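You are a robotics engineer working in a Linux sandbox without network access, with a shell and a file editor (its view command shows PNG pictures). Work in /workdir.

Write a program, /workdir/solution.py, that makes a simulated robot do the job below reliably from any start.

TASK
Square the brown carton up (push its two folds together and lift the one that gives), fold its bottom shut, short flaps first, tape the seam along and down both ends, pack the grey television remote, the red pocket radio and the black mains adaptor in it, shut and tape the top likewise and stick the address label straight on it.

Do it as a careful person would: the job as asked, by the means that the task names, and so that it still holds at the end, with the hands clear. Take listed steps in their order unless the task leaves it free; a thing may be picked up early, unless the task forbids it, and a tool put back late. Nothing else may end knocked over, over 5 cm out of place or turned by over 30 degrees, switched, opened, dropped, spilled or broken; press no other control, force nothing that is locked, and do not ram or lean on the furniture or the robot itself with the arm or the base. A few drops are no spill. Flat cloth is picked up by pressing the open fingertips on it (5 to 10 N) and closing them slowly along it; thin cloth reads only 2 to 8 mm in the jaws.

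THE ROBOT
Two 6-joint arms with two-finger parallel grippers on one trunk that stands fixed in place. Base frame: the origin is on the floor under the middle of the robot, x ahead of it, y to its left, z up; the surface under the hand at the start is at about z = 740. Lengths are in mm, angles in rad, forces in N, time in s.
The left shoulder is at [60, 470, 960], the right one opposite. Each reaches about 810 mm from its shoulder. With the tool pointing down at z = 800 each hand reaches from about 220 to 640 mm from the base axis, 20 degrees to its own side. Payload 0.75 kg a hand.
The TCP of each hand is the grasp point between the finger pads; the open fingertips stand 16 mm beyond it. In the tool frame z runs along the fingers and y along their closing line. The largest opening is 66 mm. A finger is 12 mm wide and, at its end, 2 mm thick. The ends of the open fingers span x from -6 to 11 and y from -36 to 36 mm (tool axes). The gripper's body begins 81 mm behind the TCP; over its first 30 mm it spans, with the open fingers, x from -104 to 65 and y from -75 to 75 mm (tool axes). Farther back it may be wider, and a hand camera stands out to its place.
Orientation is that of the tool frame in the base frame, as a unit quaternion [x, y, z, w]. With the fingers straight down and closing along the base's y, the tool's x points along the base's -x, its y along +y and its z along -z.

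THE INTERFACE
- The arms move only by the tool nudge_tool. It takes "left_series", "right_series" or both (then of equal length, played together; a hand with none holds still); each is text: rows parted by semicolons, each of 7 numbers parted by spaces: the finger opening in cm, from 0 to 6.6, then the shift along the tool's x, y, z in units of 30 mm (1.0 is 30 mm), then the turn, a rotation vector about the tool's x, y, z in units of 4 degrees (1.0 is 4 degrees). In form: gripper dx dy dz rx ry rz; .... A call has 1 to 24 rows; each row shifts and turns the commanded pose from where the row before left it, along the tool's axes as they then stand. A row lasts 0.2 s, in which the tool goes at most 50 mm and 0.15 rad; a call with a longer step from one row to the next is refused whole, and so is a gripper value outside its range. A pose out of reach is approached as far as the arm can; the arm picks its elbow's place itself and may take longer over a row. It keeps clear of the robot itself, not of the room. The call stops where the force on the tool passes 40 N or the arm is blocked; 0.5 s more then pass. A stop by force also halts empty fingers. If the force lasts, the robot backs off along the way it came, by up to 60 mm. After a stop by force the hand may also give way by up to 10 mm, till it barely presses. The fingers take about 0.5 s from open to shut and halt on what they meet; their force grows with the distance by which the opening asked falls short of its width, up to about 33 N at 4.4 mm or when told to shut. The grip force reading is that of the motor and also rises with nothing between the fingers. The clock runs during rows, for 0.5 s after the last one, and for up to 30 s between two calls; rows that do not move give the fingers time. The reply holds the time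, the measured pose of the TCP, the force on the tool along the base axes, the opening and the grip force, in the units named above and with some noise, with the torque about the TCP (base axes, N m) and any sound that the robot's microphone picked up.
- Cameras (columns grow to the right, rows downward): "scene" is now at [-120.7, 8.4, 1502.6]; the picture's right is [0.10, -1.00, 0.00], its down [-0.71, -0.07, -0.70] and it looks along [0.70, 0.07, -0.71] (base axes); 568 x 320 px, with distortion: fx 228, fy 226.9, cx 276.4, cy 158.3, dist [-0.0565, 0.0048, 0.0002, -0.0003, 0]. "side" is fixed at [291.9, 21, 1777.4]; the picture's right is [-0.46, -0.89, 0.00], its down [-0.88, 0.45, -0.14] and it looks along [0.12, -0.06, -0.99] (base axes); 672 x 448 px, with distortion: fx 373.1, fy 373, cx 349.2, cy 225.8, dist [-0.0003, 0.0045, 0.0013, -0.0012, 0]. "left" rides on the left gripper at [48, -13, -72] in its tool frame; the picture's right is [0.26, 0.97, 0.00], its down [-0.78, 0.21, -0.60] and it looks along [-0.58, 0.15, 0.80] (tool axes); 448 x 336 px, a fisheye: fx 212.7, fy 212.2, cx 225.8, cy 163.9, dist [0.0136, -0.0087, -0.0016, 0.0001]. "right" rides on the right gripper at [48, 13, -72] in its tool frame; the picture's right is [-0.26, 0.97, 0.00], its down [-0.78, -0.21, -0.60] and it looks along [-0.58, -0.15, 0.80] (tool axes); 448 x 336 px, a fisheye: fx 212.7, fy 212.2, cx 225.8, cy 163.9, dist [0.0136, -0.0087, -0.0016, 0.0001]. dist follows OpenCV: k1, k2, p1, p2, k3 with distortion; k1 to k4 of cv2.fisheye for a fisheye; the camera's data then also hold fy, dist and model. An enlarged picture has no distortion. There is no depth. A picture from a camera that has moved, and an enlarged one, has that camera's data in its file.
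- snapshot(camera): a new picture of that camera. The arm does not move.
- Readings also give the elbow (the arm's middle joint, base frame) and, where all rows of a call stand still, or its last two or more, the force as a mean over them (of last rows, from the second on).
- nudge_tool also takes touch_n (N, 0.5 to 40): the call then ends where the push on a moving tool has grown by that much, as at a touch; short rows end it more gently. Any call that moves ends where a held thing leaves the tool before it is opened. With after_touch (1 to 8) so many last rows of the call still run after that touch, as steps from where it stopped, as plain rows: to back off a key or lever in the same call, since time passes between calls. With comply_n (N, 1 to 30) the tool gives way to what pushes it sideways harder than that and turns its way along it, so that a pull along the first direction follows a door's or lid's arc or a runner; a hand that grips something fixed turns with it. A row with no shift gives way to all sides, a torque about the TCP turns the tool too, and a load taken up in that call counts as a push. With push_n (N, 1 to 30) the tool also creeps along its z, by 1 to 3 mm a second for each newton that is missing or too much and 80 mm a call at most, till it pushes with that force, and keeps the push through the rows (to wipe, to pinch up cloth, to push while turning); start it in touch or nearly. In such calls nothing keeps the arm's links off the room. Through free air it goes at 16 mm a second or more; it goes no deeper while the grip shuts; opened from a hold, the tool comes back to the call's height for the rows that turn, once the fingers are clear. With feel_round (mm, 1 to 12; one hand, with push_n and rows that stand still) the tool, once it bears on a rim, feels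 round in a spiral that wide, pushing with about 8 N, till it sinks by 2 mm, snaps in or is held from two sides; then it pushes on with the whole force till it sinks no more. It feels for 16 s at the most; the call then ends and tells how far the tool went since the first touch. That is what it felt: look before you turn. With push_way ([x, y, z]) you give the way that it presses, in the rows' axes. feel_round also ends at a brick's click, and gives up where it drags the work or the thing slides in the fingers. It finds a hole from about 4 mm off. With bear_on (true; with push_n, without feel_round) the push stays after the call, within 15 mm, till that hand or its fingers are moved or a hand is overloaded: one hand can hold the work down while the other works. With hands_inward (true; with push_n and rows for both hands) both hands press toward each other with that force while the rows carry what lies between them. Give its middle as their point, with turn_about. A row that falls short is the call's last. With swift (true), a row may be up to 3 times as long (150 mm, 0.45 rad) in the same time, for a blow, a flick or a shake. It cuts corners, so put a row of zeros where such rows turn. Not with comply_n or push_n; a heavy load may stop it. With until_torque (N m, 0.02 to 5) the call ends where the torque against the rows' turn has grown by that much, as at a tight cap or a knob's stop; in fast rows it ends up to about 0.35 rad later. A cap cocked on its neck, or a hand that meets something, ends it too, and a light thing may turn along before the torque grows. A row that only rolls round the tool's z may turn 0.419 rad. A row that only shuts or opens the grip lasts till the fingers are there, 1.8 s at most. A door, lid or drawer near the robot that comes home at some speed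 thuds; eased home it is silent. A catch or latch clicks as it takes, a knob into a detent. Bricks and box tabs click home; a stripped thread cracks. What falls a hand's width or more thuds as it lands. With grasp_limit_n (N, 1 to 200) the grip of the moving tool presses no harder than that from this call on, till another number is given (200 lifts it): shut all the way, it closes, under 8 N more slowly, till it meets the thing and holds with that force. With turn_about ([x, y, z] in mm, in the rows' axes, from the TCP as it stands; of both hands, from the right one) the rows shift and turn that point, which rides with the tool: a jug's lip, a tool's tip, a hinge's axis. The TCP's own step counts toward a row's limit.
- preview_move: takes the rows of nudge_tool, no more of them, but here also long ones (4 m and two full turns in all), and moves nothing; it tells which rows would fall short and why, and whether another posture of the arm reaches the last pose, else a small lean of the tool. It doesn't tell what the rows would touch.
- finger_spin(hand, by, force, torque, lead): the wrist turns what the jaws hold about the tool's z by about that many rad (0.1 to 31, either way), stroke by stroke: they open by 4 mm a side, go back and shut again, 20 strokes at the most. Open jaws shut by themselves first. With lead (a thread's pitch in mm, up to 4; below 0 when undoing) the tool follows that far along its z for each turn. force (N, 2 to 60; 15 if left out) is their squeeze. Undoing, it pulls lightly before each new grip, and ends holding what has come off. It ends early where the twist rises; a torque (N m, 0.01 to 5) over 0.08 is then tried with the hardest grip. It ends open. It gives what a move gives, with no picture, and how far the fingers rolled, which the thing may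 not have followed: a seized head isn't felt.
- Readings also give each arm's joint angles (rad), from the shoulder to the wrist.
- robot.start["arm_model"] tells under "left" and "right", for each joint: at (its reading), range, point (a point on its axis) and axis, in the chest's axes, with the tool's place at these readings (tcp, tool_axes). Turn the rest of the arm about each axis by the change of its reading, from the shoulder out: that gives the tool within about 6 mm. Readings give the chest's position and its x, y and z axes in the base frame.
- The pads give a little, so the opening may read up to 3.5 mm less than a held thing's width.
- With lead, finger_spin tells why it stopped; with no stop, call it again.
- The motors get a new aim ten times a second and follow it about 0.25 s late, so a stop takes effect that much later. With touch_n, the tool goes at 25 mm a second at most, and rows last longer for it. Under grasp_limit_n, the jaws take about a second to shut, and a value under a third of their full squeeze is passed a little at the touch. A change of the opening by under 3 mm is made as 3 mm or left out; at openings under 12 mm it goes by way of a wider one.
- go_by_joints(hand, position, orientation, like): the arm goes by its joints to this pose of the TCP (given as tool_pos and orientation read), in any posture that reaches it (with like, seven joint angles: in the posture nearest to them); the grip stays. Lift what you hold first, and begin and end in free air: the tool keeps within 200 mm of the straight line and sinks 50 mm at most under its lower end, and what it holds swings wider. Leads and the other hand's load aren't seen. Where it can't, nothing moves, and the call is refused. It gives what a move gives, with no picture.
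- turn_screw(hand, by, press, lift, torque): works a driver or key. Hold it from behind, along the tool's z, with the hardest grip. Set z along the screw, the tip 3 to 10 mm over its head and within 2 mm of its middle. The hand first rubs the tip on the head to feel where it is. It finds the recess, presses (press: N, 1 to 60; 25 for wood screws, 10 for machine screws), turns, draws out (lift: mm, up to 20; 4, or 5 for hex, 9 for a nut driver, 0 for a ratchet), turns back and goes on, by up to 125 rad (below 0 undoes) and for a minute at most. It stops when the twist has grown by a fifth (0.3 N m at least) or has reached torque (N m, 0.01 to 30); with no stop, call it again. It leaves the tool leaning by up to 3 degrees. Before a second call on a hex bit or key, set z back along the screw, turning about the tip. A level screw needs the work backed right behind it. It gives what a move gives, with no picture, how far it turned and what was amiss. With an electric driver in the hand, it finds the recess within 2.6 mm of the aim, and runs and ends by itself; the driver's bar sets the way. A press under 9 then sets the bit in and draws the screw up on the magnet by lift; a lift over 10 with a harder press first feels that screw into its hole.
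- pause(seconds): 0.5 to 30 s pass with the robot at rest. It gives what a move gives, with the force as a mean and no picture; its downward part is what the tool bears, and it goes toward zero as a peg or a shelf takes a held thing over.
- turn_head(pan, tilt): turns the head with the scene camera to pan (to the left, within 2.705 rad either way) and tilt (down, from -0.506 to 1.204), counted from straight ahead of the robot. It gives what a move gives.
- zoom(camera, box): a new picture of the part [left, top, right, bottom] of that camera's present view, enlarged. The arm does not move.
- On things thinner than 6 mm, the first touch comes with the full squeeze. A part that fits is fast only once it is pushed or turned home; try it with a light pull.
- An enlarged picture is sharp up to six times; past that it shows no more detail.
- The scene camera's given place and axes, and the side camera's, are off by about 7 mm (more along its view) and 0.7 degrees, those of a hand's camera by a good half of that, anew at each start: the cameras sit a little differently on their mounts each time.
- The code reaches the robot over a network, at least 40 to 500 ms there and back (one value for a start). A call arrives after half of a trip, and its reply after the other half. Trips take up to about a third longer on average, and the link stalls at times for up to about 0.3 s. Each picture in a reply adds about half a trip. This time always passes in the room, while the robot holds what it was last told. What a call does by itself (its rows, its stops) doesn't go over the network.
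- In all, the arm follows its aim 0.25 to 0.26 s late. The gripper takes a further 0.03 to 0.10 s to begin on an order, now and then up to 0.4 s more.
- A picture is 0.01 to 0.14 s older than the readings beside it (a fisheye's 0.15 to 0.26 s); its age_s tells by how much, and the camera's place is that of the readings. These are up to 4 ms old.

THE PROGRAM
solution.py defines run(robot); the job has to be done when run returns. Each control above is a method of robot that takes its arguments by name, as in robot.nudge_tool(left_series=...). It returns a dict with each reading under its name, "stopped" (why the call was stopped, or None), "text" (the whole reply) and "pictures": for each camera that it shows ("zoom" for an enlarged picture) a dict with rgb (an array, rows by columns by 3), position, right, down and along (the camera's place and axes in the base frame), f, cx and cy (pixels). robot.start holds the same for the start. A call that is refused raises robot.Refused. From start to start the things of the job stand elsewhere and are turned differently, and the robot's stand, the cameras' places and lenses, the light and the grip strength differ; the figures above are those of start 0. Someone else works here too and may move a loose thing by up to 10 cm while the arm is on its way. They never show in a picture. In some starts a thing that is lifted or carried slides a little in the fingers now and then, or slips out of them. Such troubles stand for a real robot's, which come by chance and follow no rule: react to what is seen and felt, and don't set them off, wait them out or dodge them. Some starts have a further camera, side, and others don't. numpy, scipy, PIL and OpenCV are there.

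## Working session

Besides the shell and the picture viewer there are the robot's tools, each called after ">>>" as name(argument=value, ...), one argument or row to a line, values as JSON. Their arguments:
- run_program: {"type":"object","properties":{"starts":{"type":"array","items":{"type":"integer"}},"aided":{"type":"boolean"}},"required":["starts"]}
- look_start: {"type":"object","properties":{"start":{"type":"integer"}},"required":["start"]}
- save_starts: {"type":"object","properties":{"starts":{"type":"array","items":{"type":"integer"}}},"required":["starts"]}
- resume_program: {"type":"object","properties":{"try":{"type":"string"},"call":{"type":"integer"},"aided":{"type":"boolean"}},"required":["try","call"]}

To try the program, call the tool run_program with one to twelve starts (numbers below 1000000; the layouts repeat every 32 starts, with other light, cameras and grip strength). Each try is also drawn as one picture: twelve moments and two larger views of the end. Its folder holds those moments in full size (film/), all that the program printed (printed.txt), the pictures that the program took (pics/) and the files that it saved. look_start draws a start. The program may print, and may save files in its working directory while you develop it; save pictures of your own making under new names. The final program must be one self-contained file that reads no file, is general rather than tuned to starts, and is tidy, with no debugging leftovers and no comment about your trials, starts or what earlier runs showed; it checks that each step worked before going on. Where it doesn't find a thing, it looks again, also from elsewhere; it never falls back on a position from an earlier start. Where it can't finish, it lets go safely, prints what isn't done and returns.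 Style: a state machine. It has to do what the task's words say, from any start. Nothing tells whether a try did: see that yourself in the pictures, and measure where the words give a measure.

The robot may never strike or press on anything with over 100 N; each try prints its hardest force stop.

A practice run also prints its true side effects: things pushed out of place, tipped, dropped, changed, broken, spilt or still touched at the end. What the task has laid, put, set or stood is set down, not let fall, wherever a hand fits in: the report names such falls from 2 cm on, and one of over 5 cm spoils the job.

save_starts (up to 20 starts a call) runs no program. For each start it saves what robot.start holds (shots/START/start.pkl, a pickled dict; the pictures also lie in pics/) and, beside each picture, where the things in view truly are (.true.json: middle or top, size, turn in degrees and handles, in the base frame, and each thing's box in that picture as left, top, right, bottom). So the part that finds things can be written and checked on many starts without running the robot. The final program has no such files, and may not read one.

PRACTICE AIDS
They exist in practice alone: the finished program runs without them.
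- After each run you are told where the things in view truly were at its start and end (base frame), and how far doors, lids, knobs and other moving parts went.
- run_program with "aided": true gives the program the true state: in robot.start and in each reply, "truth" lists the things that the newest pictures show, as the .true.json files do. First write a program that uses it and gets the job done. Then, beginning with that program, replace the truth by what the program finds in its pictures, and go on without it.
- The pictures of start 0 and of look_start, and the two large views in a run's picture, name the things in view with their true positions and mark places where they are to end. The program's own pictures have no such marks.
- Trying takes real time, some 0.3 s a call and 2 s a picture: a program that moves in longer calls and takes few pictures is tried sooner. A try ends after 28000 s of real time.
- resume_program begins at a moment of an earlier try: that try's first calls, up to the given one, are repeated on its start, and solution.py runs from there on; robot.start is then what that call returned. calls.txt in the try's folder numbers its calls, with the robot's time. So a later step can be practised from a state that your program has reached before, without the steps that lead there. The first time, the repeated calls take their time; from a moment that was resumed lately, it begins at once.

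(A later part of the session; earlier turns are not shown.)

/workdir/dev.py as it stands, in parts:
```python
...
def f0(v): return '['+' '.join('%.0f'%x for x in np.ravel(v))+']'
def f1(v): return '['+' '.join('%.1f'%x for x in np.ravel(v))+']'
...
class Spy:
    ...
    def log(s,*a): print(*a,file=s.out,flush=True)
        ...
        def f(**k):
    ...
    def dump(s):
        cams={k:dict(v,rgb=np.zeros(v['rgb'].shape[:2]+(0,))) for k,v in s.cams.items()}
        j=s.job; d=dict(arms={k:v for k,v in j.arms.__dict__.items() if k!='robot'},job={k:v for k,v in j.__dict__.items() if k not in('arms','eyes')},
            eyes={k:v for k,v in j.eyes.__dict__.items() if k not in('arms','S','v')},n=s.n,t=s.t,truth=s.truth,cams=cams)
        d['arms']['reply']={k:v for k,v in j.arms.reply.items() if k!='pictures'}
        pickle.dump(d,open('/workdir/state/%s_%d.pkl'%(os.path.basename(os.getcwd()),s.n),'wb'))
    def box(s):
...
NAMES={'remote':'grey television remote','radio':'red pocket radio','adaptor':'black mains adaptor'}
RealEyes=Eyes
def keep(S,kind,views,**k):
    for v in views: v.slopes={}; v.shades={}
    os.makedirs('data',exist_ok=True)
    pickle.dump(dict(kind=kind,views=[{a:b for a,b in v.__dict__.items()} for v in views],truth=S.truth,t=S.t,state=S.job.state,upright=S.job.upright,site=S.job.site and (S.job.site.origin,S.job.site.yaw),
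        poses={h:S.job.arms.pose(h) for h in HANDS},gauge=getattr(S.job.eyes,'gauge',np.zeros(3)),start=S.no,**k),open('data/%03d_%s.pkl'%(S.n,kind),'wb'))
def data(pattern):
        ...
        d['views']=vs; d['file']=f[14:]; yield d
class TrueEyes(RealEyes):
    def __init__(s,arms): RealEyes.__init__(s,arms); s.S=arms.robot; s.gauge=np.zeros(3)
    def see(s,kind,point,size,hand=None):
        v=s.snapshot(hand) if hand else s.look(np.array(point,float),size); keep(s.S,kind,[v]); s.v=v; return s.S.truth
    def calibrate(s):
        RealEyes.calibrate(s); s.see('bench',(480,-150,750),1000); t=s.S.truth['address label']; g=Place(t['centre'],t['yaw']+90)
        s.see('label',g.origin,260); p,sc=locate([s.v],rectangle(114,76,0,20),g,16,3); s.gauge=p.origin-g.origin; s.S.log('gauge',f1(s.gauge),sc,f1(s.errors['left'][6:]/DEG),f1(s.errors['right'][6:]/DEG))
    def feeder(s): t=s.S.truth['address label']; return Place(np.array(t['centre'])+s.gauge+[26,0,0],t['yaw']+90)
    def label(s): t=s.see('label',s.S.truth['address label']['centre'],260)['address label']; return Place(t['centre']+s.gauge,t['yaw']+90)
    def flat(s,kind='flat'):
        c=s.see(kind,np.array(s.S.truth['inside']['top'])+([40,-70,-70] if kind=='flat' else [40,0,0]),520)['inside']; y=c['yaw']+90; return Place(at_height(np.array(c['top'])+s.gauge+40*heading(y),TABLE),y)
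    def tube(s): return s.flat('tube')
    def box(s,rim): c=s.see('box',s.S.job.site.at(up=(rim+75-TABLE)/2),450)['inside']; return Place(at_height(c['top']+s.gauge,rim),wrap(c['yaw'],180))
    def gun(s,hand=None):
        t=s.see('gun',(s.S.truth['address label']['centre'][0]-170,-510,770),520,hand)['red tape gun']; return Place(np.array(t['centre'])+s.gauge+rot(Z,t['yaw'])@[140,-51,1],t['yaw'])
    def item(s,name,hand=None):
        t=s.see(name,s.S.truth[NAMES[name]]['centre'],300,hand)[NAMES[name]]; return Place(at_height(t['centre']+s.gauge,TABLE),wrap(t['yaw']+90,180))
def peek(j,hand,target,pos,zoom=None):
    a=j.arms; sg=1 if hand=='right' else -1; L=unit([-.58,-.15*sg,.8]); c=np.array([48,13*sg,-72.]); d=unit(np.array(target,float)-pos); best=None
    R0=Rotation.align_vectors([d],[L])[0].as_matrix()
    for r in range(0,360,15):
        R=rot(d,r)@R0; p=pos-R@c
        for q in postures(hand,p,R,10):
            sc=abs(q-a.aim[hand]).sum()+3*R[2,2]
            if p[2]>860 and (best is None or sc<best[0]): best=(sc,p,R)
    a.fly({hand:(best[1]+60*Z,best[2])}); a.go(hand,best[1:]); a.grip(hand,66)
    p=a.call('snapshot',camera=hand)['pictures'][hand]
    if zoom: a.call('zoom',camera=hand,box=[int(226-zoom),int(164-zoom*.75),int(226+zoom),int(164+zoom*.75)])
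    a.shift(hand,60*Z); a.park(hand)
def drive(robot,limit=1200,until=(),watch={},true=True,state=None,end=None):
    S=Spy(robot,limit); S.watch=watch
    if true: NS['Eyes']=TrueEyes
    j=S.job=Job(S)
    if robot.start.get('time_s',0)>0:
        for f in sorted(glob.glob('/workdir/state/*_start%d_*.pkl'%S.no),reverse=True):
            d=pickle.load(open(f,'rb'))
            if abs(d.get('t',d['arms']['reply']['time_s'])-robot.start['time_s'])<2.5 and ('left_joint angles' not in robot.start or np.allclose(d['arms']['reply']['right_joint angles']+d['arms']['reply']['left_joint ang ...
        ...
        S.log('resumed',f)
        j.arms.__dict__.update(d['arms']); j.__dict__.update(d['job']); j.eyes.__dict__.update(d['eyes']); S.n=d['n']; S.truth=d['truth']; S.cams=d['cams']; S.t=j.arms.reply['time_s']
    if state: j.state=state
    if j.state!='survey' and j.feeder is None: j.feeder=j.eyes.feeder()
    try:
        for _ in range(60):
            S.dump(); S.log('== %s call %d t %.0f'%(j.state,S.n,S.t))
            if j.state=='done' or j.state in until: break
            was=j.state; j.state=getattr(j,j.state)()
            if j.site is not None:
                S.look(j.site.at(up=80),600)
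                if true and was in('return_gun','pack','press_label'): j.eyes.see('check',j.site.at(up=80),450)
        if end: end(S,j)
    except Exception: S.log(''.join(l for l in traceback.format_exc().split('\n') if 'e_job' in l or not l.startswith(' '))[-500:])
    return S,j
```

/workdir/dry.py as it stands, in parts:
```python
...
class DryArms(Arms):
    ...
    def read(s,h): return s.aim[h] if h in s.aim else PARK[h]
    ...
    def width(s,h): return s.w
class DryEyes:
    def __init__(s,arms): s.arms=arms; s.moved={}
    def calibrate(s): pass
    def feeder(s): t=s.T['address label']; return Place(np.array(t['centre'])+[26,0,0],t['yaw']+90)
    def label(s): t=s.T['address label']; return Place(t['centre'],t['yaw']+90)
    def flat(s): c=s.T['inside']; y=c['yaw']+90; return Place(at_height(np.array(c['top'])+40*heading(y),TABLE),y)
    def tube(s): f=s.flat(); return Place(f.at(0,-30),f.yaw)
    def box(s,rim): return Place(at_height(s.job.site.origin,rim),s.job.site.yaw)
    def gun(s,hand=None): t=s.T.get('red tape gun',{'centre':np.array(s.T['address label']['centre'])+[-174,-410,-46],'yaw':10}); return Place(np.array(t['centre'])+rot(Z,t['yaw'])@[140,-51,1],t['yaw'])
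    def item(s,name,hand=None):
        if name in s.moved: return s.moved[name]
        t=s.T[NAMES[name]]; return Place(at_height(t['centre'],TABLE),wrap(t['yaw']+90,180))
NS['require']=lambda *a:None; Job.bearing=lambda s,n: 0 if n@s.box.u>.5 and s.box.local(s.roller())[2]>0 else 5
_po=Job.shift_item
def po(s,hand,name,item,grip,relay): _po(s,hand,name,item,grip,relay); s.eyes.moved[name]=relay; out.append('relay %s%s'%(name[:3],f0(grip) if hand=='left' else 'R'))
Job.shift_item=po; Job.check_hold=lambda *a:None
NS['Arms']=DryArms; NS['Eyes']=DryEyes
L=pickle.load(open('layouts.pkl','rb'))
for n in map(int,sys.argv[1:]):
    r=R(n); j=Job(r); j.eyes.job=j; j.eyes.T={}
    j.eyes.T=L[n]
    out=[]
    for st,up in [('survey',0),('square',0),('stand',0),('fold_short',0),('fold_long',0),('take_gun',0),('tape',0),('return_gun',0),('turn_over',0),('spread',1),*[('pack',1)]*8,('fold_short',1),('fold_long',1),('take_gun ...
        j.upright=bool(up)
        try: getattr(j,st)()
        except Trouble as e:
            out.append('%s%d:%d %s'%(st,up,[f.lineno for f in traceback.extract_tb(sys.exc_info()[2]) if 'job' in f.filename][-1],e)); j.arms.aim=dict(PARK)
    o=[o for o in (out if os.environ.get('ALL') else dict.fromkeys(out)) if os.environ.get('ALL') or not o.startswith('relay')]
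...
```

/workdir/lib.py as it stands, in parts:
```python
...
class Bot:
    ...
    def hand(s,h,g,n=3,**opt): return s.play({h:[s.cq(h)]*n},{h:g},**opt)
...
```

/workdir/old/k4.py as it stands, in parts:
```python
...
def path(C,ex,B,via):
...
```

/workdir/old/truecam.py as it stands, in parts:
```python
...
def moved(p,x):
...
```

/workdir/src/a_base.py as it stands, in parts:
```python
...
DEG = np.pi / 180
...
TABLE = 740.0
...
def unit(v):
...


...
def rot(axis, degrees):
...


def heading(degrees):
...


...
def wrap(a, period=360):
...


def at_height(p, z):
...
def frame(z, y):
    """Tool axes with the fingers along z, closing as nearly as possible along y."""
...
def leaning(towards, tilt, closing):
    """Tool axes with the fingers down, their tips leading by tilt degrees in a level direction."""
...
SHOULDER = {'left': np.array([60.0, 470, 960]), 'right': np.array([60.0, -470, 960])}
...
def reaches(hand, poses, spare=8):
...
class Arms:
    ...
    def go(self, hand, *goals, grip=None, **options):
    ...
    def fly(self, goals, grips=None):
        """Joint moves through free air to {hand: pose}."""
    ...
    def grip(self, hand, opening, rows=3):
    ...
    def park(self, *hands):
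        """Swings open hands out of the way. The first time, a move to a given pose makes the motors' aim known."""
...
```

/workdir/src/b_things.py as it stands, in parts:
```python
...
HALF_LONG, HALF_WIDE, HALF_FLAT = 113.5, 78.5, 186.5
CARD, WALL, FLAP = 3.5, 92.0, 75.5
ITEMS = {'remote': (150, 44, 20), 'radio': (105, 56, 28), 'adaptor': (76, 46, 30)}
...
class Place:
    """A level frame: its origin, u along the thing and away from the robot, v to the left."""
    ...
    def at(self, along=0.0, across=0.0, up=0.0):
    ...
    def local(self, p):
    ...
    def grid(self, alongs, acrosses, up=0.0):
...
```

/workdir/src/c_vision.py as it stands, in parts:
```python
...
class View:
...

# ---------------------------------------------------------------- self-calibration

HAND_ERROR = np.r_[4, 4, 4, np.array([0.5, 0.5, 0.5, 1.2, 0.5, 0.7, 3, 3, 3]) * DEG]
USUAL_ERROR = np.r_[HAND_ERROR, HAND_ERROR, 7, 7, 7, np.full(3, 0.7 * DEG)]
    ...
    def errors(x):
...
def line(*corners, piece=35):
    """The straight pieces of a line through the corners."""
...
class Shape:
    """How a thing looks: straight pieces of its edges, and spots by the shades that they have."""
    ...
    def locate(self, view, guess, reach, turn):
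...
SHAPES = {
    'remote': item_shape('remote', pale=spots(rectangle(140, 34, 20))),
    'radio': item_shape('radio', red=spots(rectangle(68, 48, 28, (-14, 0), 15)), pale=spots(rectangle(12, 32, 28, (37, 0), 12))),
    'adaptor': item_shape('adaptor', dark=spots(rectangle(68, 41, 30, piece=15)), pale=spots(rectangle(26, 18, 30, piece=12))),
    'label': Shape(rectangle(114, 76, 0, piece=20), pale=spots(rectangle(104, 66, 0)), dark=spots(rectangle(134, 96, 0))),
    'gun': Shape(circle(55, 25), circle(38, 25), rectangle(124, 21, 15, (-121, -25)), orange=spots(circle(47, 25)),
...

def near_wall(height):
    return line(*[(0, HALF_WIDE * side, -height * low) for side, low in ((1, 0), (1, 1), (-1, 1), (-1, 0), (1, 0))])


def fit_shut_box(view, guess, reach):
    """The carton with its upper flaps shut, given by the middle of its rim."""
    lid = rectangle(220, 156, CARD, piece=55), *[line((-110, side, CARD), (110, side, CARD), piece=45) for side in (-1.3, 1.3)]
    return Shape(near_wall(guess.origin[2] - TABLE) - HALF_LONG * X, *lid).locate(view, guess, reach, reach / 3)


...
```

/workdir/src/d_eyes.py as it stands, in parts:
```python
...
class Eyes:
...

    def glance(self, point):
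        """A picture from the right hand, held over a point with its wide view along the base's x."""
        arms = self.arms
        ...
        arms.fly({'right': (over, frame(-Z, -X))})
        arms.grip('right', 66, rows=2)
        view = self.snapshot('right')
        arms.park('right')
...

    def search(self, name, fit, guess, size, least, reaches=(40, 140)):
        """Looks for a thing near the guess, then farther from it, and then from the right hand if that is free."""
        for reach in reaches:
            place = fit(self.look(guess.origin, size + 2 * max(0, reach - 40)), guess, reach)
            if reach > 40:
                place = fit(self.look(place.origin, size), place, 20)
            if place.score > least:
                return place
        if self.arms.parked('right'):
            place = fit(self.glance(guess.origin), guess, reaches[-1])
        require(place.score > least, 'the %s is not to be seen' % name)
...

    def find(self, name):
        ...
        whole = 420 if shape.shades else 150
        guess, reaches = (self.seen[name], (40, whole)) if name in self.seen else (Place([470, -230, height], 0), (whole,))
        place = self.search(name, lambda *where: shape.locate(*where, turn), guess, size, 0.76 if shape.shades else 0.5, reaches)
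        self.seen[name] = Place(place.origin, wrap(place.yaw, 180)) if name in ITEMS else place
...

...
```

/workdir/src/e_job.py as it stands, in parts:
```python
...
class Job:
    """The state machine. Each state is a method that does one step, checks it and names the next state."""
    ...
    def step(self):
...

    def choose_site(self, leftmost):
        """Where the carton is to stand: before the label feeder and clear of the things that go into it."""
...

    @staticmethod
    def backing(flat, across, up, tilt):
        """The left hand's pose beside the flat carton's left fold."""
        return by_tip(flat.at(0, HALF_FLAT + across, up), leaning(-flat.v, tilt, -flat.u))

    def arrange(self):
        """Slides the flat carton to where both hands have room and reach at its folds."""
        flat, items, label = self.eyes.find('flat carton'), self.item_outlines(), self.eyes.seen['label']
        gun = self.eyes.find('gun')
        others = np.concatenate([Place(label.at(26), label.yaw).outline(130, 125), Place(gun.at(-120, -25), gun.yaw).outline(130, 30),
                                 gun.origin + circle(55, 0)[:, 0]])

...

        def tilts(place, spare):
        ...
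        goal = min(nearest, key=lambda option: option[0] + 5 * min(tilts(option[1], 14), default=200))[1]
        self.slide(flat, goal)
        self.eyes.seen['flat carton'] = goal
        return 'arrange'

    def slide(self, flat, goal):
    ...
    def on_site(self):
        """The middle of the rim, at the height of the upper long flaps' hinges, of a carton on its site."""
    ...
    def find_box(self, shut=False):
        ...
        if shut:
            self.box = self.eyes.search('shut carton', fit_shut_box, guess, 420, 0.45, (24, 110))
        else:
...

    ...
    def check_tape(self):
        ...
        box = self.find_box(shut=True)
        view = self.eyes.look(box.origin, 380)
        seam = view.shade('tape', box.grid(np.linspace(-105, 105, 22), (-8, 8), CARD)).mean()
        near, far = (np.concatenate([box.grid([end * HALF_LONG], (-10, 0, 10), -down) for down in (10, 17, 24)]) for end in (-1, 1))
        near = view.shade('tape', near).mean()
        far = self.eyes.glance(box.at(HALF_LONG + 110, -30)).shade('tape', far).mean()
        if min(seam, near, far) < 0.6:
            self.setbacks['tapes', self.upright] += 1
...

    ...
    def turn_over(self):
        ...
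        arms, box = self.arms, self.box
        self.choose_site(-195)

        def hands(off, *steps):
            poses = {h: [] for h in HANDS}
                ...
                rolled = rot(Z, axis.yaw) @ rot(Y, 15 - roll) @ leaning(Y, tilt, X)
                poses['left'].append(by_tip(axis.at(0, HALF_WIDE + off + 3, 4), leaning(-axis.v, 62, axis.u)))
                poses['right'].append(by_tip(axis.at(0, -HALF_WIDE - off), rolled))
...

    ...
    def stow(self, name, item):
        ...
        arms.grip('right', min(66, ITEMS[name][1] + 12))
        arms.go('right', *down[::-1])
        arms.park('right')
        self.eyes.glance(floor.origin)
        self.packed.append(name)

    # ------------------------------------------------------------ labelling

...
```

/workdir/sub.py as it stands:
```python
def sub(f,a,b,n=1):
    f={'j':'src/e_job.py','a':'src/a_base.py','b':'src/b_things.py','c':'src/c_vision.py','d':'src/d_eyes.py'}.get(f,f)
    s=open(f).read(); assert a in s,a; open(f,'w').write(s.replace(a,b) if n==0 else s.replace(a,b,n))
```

```bash
cd /workdir && python3 - <<'E'
from sub import sub
sub('c','''

# ---------------------------------------------------------------- self-calibration''','''

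class Views:
    """Several pictures, taken as one."""

    def __init__(self, *views):
        self.views = views

    def edges(self, pieces, blur):
        return np.mean([view.edges(pieces, blur) for view in self.views], 0)


# ---------------------------------------------------------------- self-calibration''')
sub('c','''def near_wall(height):
    return line(*[(0, HALF_WIDE * side, -height * low) for side, low in ((1, 0), (1, 1), (-1, 1), (-1, 0), (1, 0))])
''','''def near_wall(height):
    return line(*[(0, HALF_WIDE * side, -height * low) for side, low in ((1, 0), (1, 1), (-1, 1), (-1, 0), (1, 0))])


def right_wall(height):
    return line((0, -HALF_WIDE, -height), (2 * HALF_LONG, -HALF_WIDE, -height), (2 * HALF_LONG, -HALF_WIDE, 0), piece=45)
''')
sub('c','''    return Shape(near_wall(guess.origin[2] - TABLE) - HALF_LONG * X, *lid).locate(view, guess, reach, reach / 3)''','''    walls = [wall(guess.origin[2] - TABLE) - HALF_LONG * X for wall in (near_wall, right_wall)]
    return Shape(*walls, *lid).locate(view, guess, reach, min(25, reach / 3))''')
sub('d','''    def search(self, name, fit, guess, size, least, reaches=(40, 140)):
        """Looks for a thing near the guess, then farther from it, and then from the right hand if that is free."""
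        for reach in reaches:
            place = fit(self.look(guess.origin, size + 2 * max(0, reach - 40)), guess, reach)
            if reach > 40:
                place = fit(self.look(place.origin, size), place, 20)
''','''    def search(self, name, fit, guess, size, least, reaches=(40, 140), look=None):
        """Looks for a thing near the guess, then farther from it, and then from the right hand if that is free."""
        look = look or self.look
        for reach in reaches:
            place = fit(look(guess.origin, size + 2 * max(0, reach - 40)), guess, reach)
            if reach > 40:
                place = fit(look(place.origin, size), place, 20)
''')
sub('d','''    def calibrate(''','''    def look_twice(self, point, size):
        """The enlarged scene picture together with one from the parked right hand."""
        return Views(self.look(point, size), self.snapshot('right'))

    def calibrate(''')
sub('j',"fit_shut_box, guess, 420, 0.45, (24, 110))","fit_shut_box, guess, 420, 0.36, (24, 110), self.eyes.look_twice)")
sub('j','''        view = self.eyes.look(box.origin, 380)
        seam = view.shade('tape', box.grid(np.linspace(-105, 105, 22), (-8, 8), CARD)).mean()
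        near, far = (np.concatenate([box.grid([end * HALF_LONG], (-10, 0, 10), -down) for down in (10, 17, 24)]) for end in (-1, 1))
        near = view.shade('tape', near).mean()
        far = self.eyes.glance(box.at(HALF_LONG + 110, -30)).shade('tape', far).mean()
        if min(seam, near, far) < 0.6:''','''        front, back = self.eyes.look(box.origin, 380), self.eyes.glance(box.at(HALF_LONG + 110, -30))
        seam = box.grid(np.linspace(-105, 105, 22), (-8, 8), CARD)
        near, far = (np.concatenate([box.grid([end * HALF_LONG], (-10, 0, 10), -down) for down in (10, 17, 24)]) for end in (-1, 1))
        covered = np.maximum(front.shade('tape', seam), back.shade('tape', seam)), front.shade('tape', near), back.shade('tape', far)
        print('covered', [round(part.mean(), 2) for part in covered])
        if min(part.mean() for part in covered) < 0.6:''')
s=open('dev.py').read()
i=s.index('class TrueEyes'); j=s.index('def peek')
s=s[:i]+'''def true_place(T,k):
    if k in ITEMS: t=T[NAMES[k]]; return t,Place(at_height(t['centre'],TABLE),wrap(t['yaw']+90,180))
    if k=='label': t=T['address label']; return t,Place(at_height(t['centre'],815),t['yaw']+90)
    if k=='gun': t=T['red tape gun']; return t,Place(at_height(np.array(t['centre'])+rot(Z,t['yaw'])@[30,8,1],770),t['yaw'])
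    c=T['inside']; y=c['yaw']+90
    if k=='flat carton': return c,Place(at_height(np.array(c['top'])+40*heading(y)-76.5*heading(y+90),TABLE),y)
    if k=='opened carton': return c,Place(at_height(np.array(c['top'])+40*heading(y),TABLE),y)
    return c,Place(at_height(c['top'],TABLE),wrap(c['yaw'],180))
class TrueEyes(RealEyes):
    """The real eyes, with a log and a store of their pictures."""
    def __init__(s,arms): RealEyes.__init__(s,arms); s.S=arms.robot; s.v=[]; s.gauge=None
    def snapshot(s,c): v=RealEyes.snapshot(s,c); s.v.append(v); return v
    def look(s,*a): v=RealEyes.look(s,*a); s.v.append(v); return v
    def calibrate(s): RealEyes.calibrate(s); s.v=[]; s.S.log('offsets',f1(s.errors['left'][6:]/DEG),f1(s.errors['right'][6:]/DEG))
    def flush(s,kind,p=None):
        if s.v: keep(s.S,kind.replace(' ','-'),s.v,place=p and p.__dict__,box=s.S.job.box and s.S.job.box.__dict__,flaps=s.S.job.flaps)
        s.v=[]
    def note(s,name,f,*a,**k):
        s.flush('misc'); p=None
        try: p=f(s,*a,**k); return p
        finally:
            n=len(s.v); s.flush(name,p); t='  #%d see %s (%d)'%(s.S.n,name,n)
            if p:
                t+=' %s y%.0f s%.2f'%(f0(p.origin[:2]),p.yaw,p.score)+(' '+f0(p.flaps) if hasattr(p,'flaps') else '')+(' lean%d'%p.lean if hasattr(p,'lean') else '')
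                try:
                    c,T=true_place(s.S.truth,name)
                    if s.gauge is None: s.gauge=p.origin-T.origin; t+=' gauge'+f0(s.gauge)
                    t+=' err%s %.1f'%(f0((p.origin-T.origin-s.gauge)[:2]),wrap(p.yaw-T.yaw,180))+('' if c['t']>s.S.t-4 else ' old')
                except KeyError: pass
            s.S.log(t)
    def search(s,name,*a,**k): return s.note(name,RealEyes.search,name,*a,**k)
    def confirm(s,name,hand): return s.note(name,RealEyes.confirm,name,hand)
'''+s[j:]
s=s.replace("    if j.state!='survey' and j.feeder is None: j.feeder=j.eyes.feeder()\n","    NS['print']=lambda *a:S.log('  #%d >>'%S.n,*a)\n")
s=s.replace('''            was=j.state; j.state=getattr(j,j.state)()
            if j.site is not None:
                S.look(j.site.at(up=80),600)
                if true and was in('return_gun','pack','press_label'): j.eyes.see('check',j.site.at(up=80),450)
''','''            was=j.state; j.step(); j.eyes.flush('after-'+was)
            if sum(j.setbacks.values())>most: S.log('too many setbacks'); break
''').replace("range(60)","range(100)").replace("state=None,end=None","state=None,end=None,most=99")
s=s.replace("d=dict(arms={k:v for k,v in j.arms.__dict__.items() if k!='robot'},job={k:v for k,v in j.__dict__.items() if k not in('arms','eyes')},","d=dict(arms={k:v for k,v in j.arms.__dict__.items() if k!='robot'},job={k:v for k,v in j.__dict__.items() if k not in('arms','eyes','put_back')},")
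s=s.replace("S.n=d['n'];","j.put_back=j.return_gun; S.n=d['n'];").replace("gauge=getattr(S.job.eyes,'gauge',np.zeros(3))","gauge=np.zeros(3) if S.job.eyes.gauge is None else S.job.eyes.gauge")
open('dev.py','w').write(s)
s=open('dry.py').read()
i=s.index('class DryEyes'); j=s.index("NS['require']")
s=s[:i]+'''class DryEyes:
    def __init__(s,arms): s.arms=arms; s.seen={}
    def calibrate(s): pass
    def find(s,name):
        if name not in s.seen:
            s.T.setdefault('red tape gun',{'centre':np.array(s.T['address label']['centre'])+[-174,-410,-46],'yaw':10}); s.seen[name]=true_place(s.T,name)[1]
        return s.seen[name]
    def confirm(s,name,hand): return s.seen[name]
    def shifted(s,*a): return False
    def look(s,*a): return s
    def snapshot(s,*a): return s
    def shade(s,n,p): return np.ones(3)
    glance=RealEyes.glance
    def search(s,name,fit,guess,*a):
        if name=='opened carton': return Place(guess.origin,guess.yaw,lean=0)
        p=s.job.on_site(); p.flaps=s.job.flaps; return p
    look_twice=None
SHAPES['roller'].locate=lambda v,p,*a:Place(p.origin,0,score=1); NS['print']=lambda *a:None
_sl=Job.slide
def sl(s,flat,goal): _sl(s,flat,goal); out.append('slide%s y%.0f>%.0f'%(f0((goal.origin-flat.origin)[:2]),flat.yaw,goal.yaw))
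Job.slide=sl
'''+s[j:]
s=s.replace("s.eyes.moved[name]=relay; ","").replace("[('survey',0),('square',0)","[('survey',0),('arrange',0),('arrange',0),('square',0)").replace("('return_gun',0),","('return_gun',0),('check_tape',0),").replace("('return_gun',1),","('return_gun',1),('check_tape',1),").replace("        j.upright=bool(up)\n","        j.upright=bool(up)\n        if st=='spread': j.flaps=[0,0,0,0]\n        if st=='square': out.append('tilt%d'%j.tilt)\n")
open('dry.py','w').write(s)
E
time timeout 560 python3 dry.py $(seq 0 28) 2>&1 | tail -40
```

```text
0 719 [350 -195] slide[0 -20] y0>0 | tilt14 | check_tape0:473 right ! [ 565. -243. 1060.] | check_tape1:473 right ! [ 565. -263. 1060.]
1 745 [399 -195] slide[-80 50] y-2>12 | tilt14 | check_tape0:473 right ! [ 588. -254. 1060.] | check_tape1:473 right ! [ 594. -271. 1060.]
2 720 [350 -195] slide[-30 40] y-13>4 | tilt14 | check_tape0:473 right ! [ 565. -243. 1060.] | check_tape1:473 right ! [ 565. -263. 1060.]
3 698 [395 -195] slide[-10 -30] y-13>-4 | tilt14 | check_tape0:473 right ! [ 587. -253. 1060.] | check_tape1:473 right ! [ 594. -269. 1060.]
4 721 [407 -195] slide[-80 0] y7>8 | tilt14 | check_tape0:473 right ! [ 589. -257. 1060.] | check_tape1:473 right ! [ 595. -273. 1060.]
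5 721 [373 -195] slide[-60 -10] y-12>8 | tilt14 | check_tape0:473 right ! [ 584. -245. 1060.] | check_tape1:473 right ! [ 588. -263. 1060.]
6 712 [426 -195] slide[-10 40] y1>12 | tilt26 | check_tape0:473 right ! [ 591. -263. 1060.] | turn_over0:519 left ! [ 438. -124.  816.] | check_tape1:473 right ! [ 597. -279. 1060.]
7 719 [359 -195] slide[-30 -10] y11>-4 | tilt14 | check_tape0:473 right ! [ 574. -243. 1060.] | check_tape1:473 right ! [ 574. -263. 1060.]
8 742 [377 -195] slide[-60 10] y14>0 | tilt14 | check_tape0:473 right ! [ 584. -247. 1060.] | check_tape1:473 right ! [ 591. -264. 1060.]
9 719 [350 -195] slide[-20 0] y7>-4 | tilt14 | check_tape0:473 right ! [ 565. -243. 1060.] | check_tape1:473 right ! [ 565. -263. 1060.]
10 724 [405 -195] slide[-100 20] y22>8 | tilt14 | check_tape0:473 right ! [ 588. -256. 1060.] | check_tape1:473 right ! [ 595. -273. 1060.]
11 705 [350 -195] tilt14 | check_tape0:473 right ! [ 565. -243. 1060.] | check_tape1:473 right ! [ 565. -263. 1060.]
12 721 [371 -195] slide[-50 -50] y6>-4 | tilt14 | check_tape0:473 right ! [ 583. -244. 1060.] | check_tape1:473 right ! [ 586. -263. 1060.]
13 696 [375 -195] slide[0 -20] y2>0 | tilt14 | check_tape0:473 right ! [ 584. -246. 1060.] | check_tape1:473 right ! [ 590. -263. 1060.]
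14 722 [356 -195] slide[-60 10] y6>8 | tilt14 | check_tape0:473 right ! [ 571. -243. 1060.] | check_tape1:473 right ! [ 571. -263. 1060.]
15 743 [387 -195] slide[30 10] y9>12 | tilt14 | check_tape0:473 right ! [ 586. -250. 1060.] | check_tape1:473 right ! [ 593. -267. 1060.]
16 756 [386 -195] slide[-60 10] y3>-12 | slide[0 0] y-12>-12 | tilt0 | check_tape0:473 right ! [ 586. -250. 1060.] | check_tape1:473 right ! [ 592. -267. 1060.]
17 722 [361 -195] slide[-90 -20] y12>4 | tilt14 | check_tape0:473 right ! [ 576. -243. 1060.] | check_tape1:473 right ! [ 576. -263. 1060.]
18 719 [350 -195] slide[0 0] y-14>0 | tilt14 | check_tape0:473 right ! [ 565. -243. 1060.] | check_tape1:473 right ! [ 565. -263. 1060.]
19 719 [350 -195] slide[-10 -20] y-15>0 | tilt14 | check_tape0:473 right ! [ 565. -243. 1060.] | check_tape1:473 right ! [ 565. -263. 1060.]
20 719 [350 -195] slide[-20 0] y6>0 | tilt14 | check_tape0:473 right ! [ 565. -243. 1060.] | check_tape1:473 right ! [ 565. -263. 1060.]
21 612 [386 -224] slide[-50 20] y7>8 | tilt26 | fold_long0:308 left ! [ 396. -159.  958.] | tape0:418 left ! [ 416. -161.  968.] | check_tape0:473 right ! [ 601. -292. 1060.] | check_tape1:473 right ! [ 601. -292. 1060.]
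22 696 [388 -195] slide[0 10] y3>0 | tilt14 | check_tape0:473 right ! [ 586. -250. 1060.] | check_tape1:473 right ! [ 593. -267. 1060.]
23 615 [375 -227] slide[-50 -40] y0>8 | tilt30 | fold_long0:308 left ! [ 384. -170.  950.] | tape0:418 left ! [ 405. -165.  968.] | check_tape0:473 right ! [ 590. -295. 1060.] | check_tape1:473 right ! [ 590. -296. 1060.]
24 745 [402 -195] slide[-10 -10] y-17>4 | tilt14 | check_tape0:473 right ! [ 588. -255. 1060.] | check_tape1:473 right ! [ 594. -272. 1060.]
25 723 [368 -195] slide[-50 10] y-14>8 | tilt14 | check_tape0:473 right ! [ 583. -243. 1060.] | check_tape1:473 right ! [ 583. -263. 1060.]
26 743 [373 -195] slide[-90 0] y3>8 | tilt14 | check_tape0:473 right ! [ 584. -245. 1060.] | check_tape1:473 right ! [ 588. -263. 1060.]
27 723 [364 -195] slide[-50 -30] y0>4 | tilt14 | check_tape0:473 right ! [ 579. -243. 1060.] | check_tape1:473 right ! [ 579. -263. 1060.]
28 695 [375 -195] slide[0 -20] y0>0 | tilt14 | check_tape0:473 right ! [ 584. -246. 1060.] | check_tape1:473 right ! [ 590. -263. 1060.]
real	0m27.260s
user	0m27.164s
sys	0m0.091s
```

```bash
cd /workdir && python3 - <<'E'
from sub import sub
s=open('src/d_eyes.py').read()
i=s.index('    def glance('); j=s.index("        arms.grip('right', 66, rows=2)")
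s=s[:i]+'''    def glance(self, point, side=None):
        """A picture of a point from the right hand, held above it and to one side."""
        arms = self.arms
        outward = unit(at_height(point - SHOULDER['right'], 0))
        side = -170 * outward if side is None else side
        poses = [(at_height(point + side - back * outward, 1030), rot(np.cross(outward, Z), tilt) @ frame(-Z, np.cross(side, Z)))
                 for back in range(0, 200, 20) for tilt in (0, 15, 30)]
        arms.fly({'right': max(poses, key=lambda pose: reaches('right', [pose]))})
'''+s[j:]
s=s.replace("least, reaches=(40, 140)","least, spans=(40, 140)").replace("for reach in reaches:","for reach in spans:").replace("reaches[-1]","spans[-1]").replace("guess, reaches =","guess, spans =").replace("0.5, reaches)","0.5, spans)")
open('src/d_eyes.py','w').write(s)
sub('j',"self.eyes.glance(box.at(HALF_LONG + 110, -30))","self.eyes.glance(box.at(HALF_LONG), 110 * box.u - 150 * box.v)")
sub('j','''        arms.go('right', *down[::-1])
        arms.park('right')
        self.eyes.glance(floor.origin)
''','''        arms.go('right', *down[::-1])
        arms.grip('right', 66)
        stowed = SHAPES[name].locate(self.eyes.snapshot('right'), Place(floor.at(0, across, bed), floor.yaw + turn), 50, 30)
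        print('stowed', name, floor.local(stowed.origin).round(), round(stowed.yaw - floor.yaw), round(stowed.score, 2))
        arms.park('right')
''')
sub('j','''        self.slide(flat, goal)
''','''        if np.linalg.norm(goal.origin - flat.origin) + 2 * abs(goal.yaw - flat.yaw) < 12 and tilts(flat, 4):
            self.tilt = tilts(flat, 4)[0]
            return 'square'
        self.slide(flat, goal)
''')
sub('j','''    @staticmethod
    def holder(box):
        """The left hand's axes for work on the carton's lid."""
        towards = heading(box.yaw - 55)
        return leaning(towards, 40, np.cross(Z, towards))
''','''    @staticmethod
    def stretch(box):
        """By how many degrees more the left hand has to lean to reach a carton that stands far from it."""
        return np.clip((np.linalg.norm((box.origin - SHOULDER['left'])[:2]) - 735) / 2.5, 0, 11)

    def holder(self, box):
        """The left hand's axes for work on the carton's lid."""
        towards = heading(box.yaw - 55)
        return leaning(towards, 40 + self.stretch(box), np.cross(Z, towards))
''')
sub('j',"leaning(-axis.v, 62, axis.u)))","leaning(heading(axis.yaw - 90 + lean), 62, axis.u)))")
sub('j','''        self.choose_site(-195)
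''','''        self.choose_site(-195)
        lean = max(self.stretch(box), self.stretch(self.site))
''')
E
time timeout 560 python3 dry.py $(seq 0 28) 2>&1 | grep -E '!|cannot|tilt0|no room'
```

```text
real	0m0.847s
user	0m0.998s
sys	0m0.042s
```

```bash
cd /workdir && timeout 560 python3 dry.py 0 2>&1 | tail -5
```

```text
    rcount = _count_reduce_items(arr, axis, keepdims=keepdims, where=where)
    items *= arr.shape[mu.normalize_axis_index(ax, arr.ndim)]
                       ~~~~~~~~~~~~~~~~~~~~~~~^^^^^^^^^^^^^^
numpy.exceptions.AxisError: axis 1 is out of bounds for array of dimension 1
```

```bash
cd /workdir && python3 - <<'E'
from sub import sub
sub('dry.py',"SHAPES['roller'].locate=lambda v,p,*a:Place(p.origin,0,score=1);","Shape.locate=lambda s,v,p,*a:Place(p.origin,p.yaw,score=1);")
E
time timeout 560 python3 dry.py $(seq 0 28) 2>&1 | grep -E '!|cannot|tilt0|no room|Error'
cat > solution.py <<'E'
import sys; sys.path.insert(0,'/workdir')
from dev import *
def run(robot):
    drive(robot,3000,most=6)
E
```

```text
real	0m24.955s
user	0m25.073s
sys	0m0.072s
```

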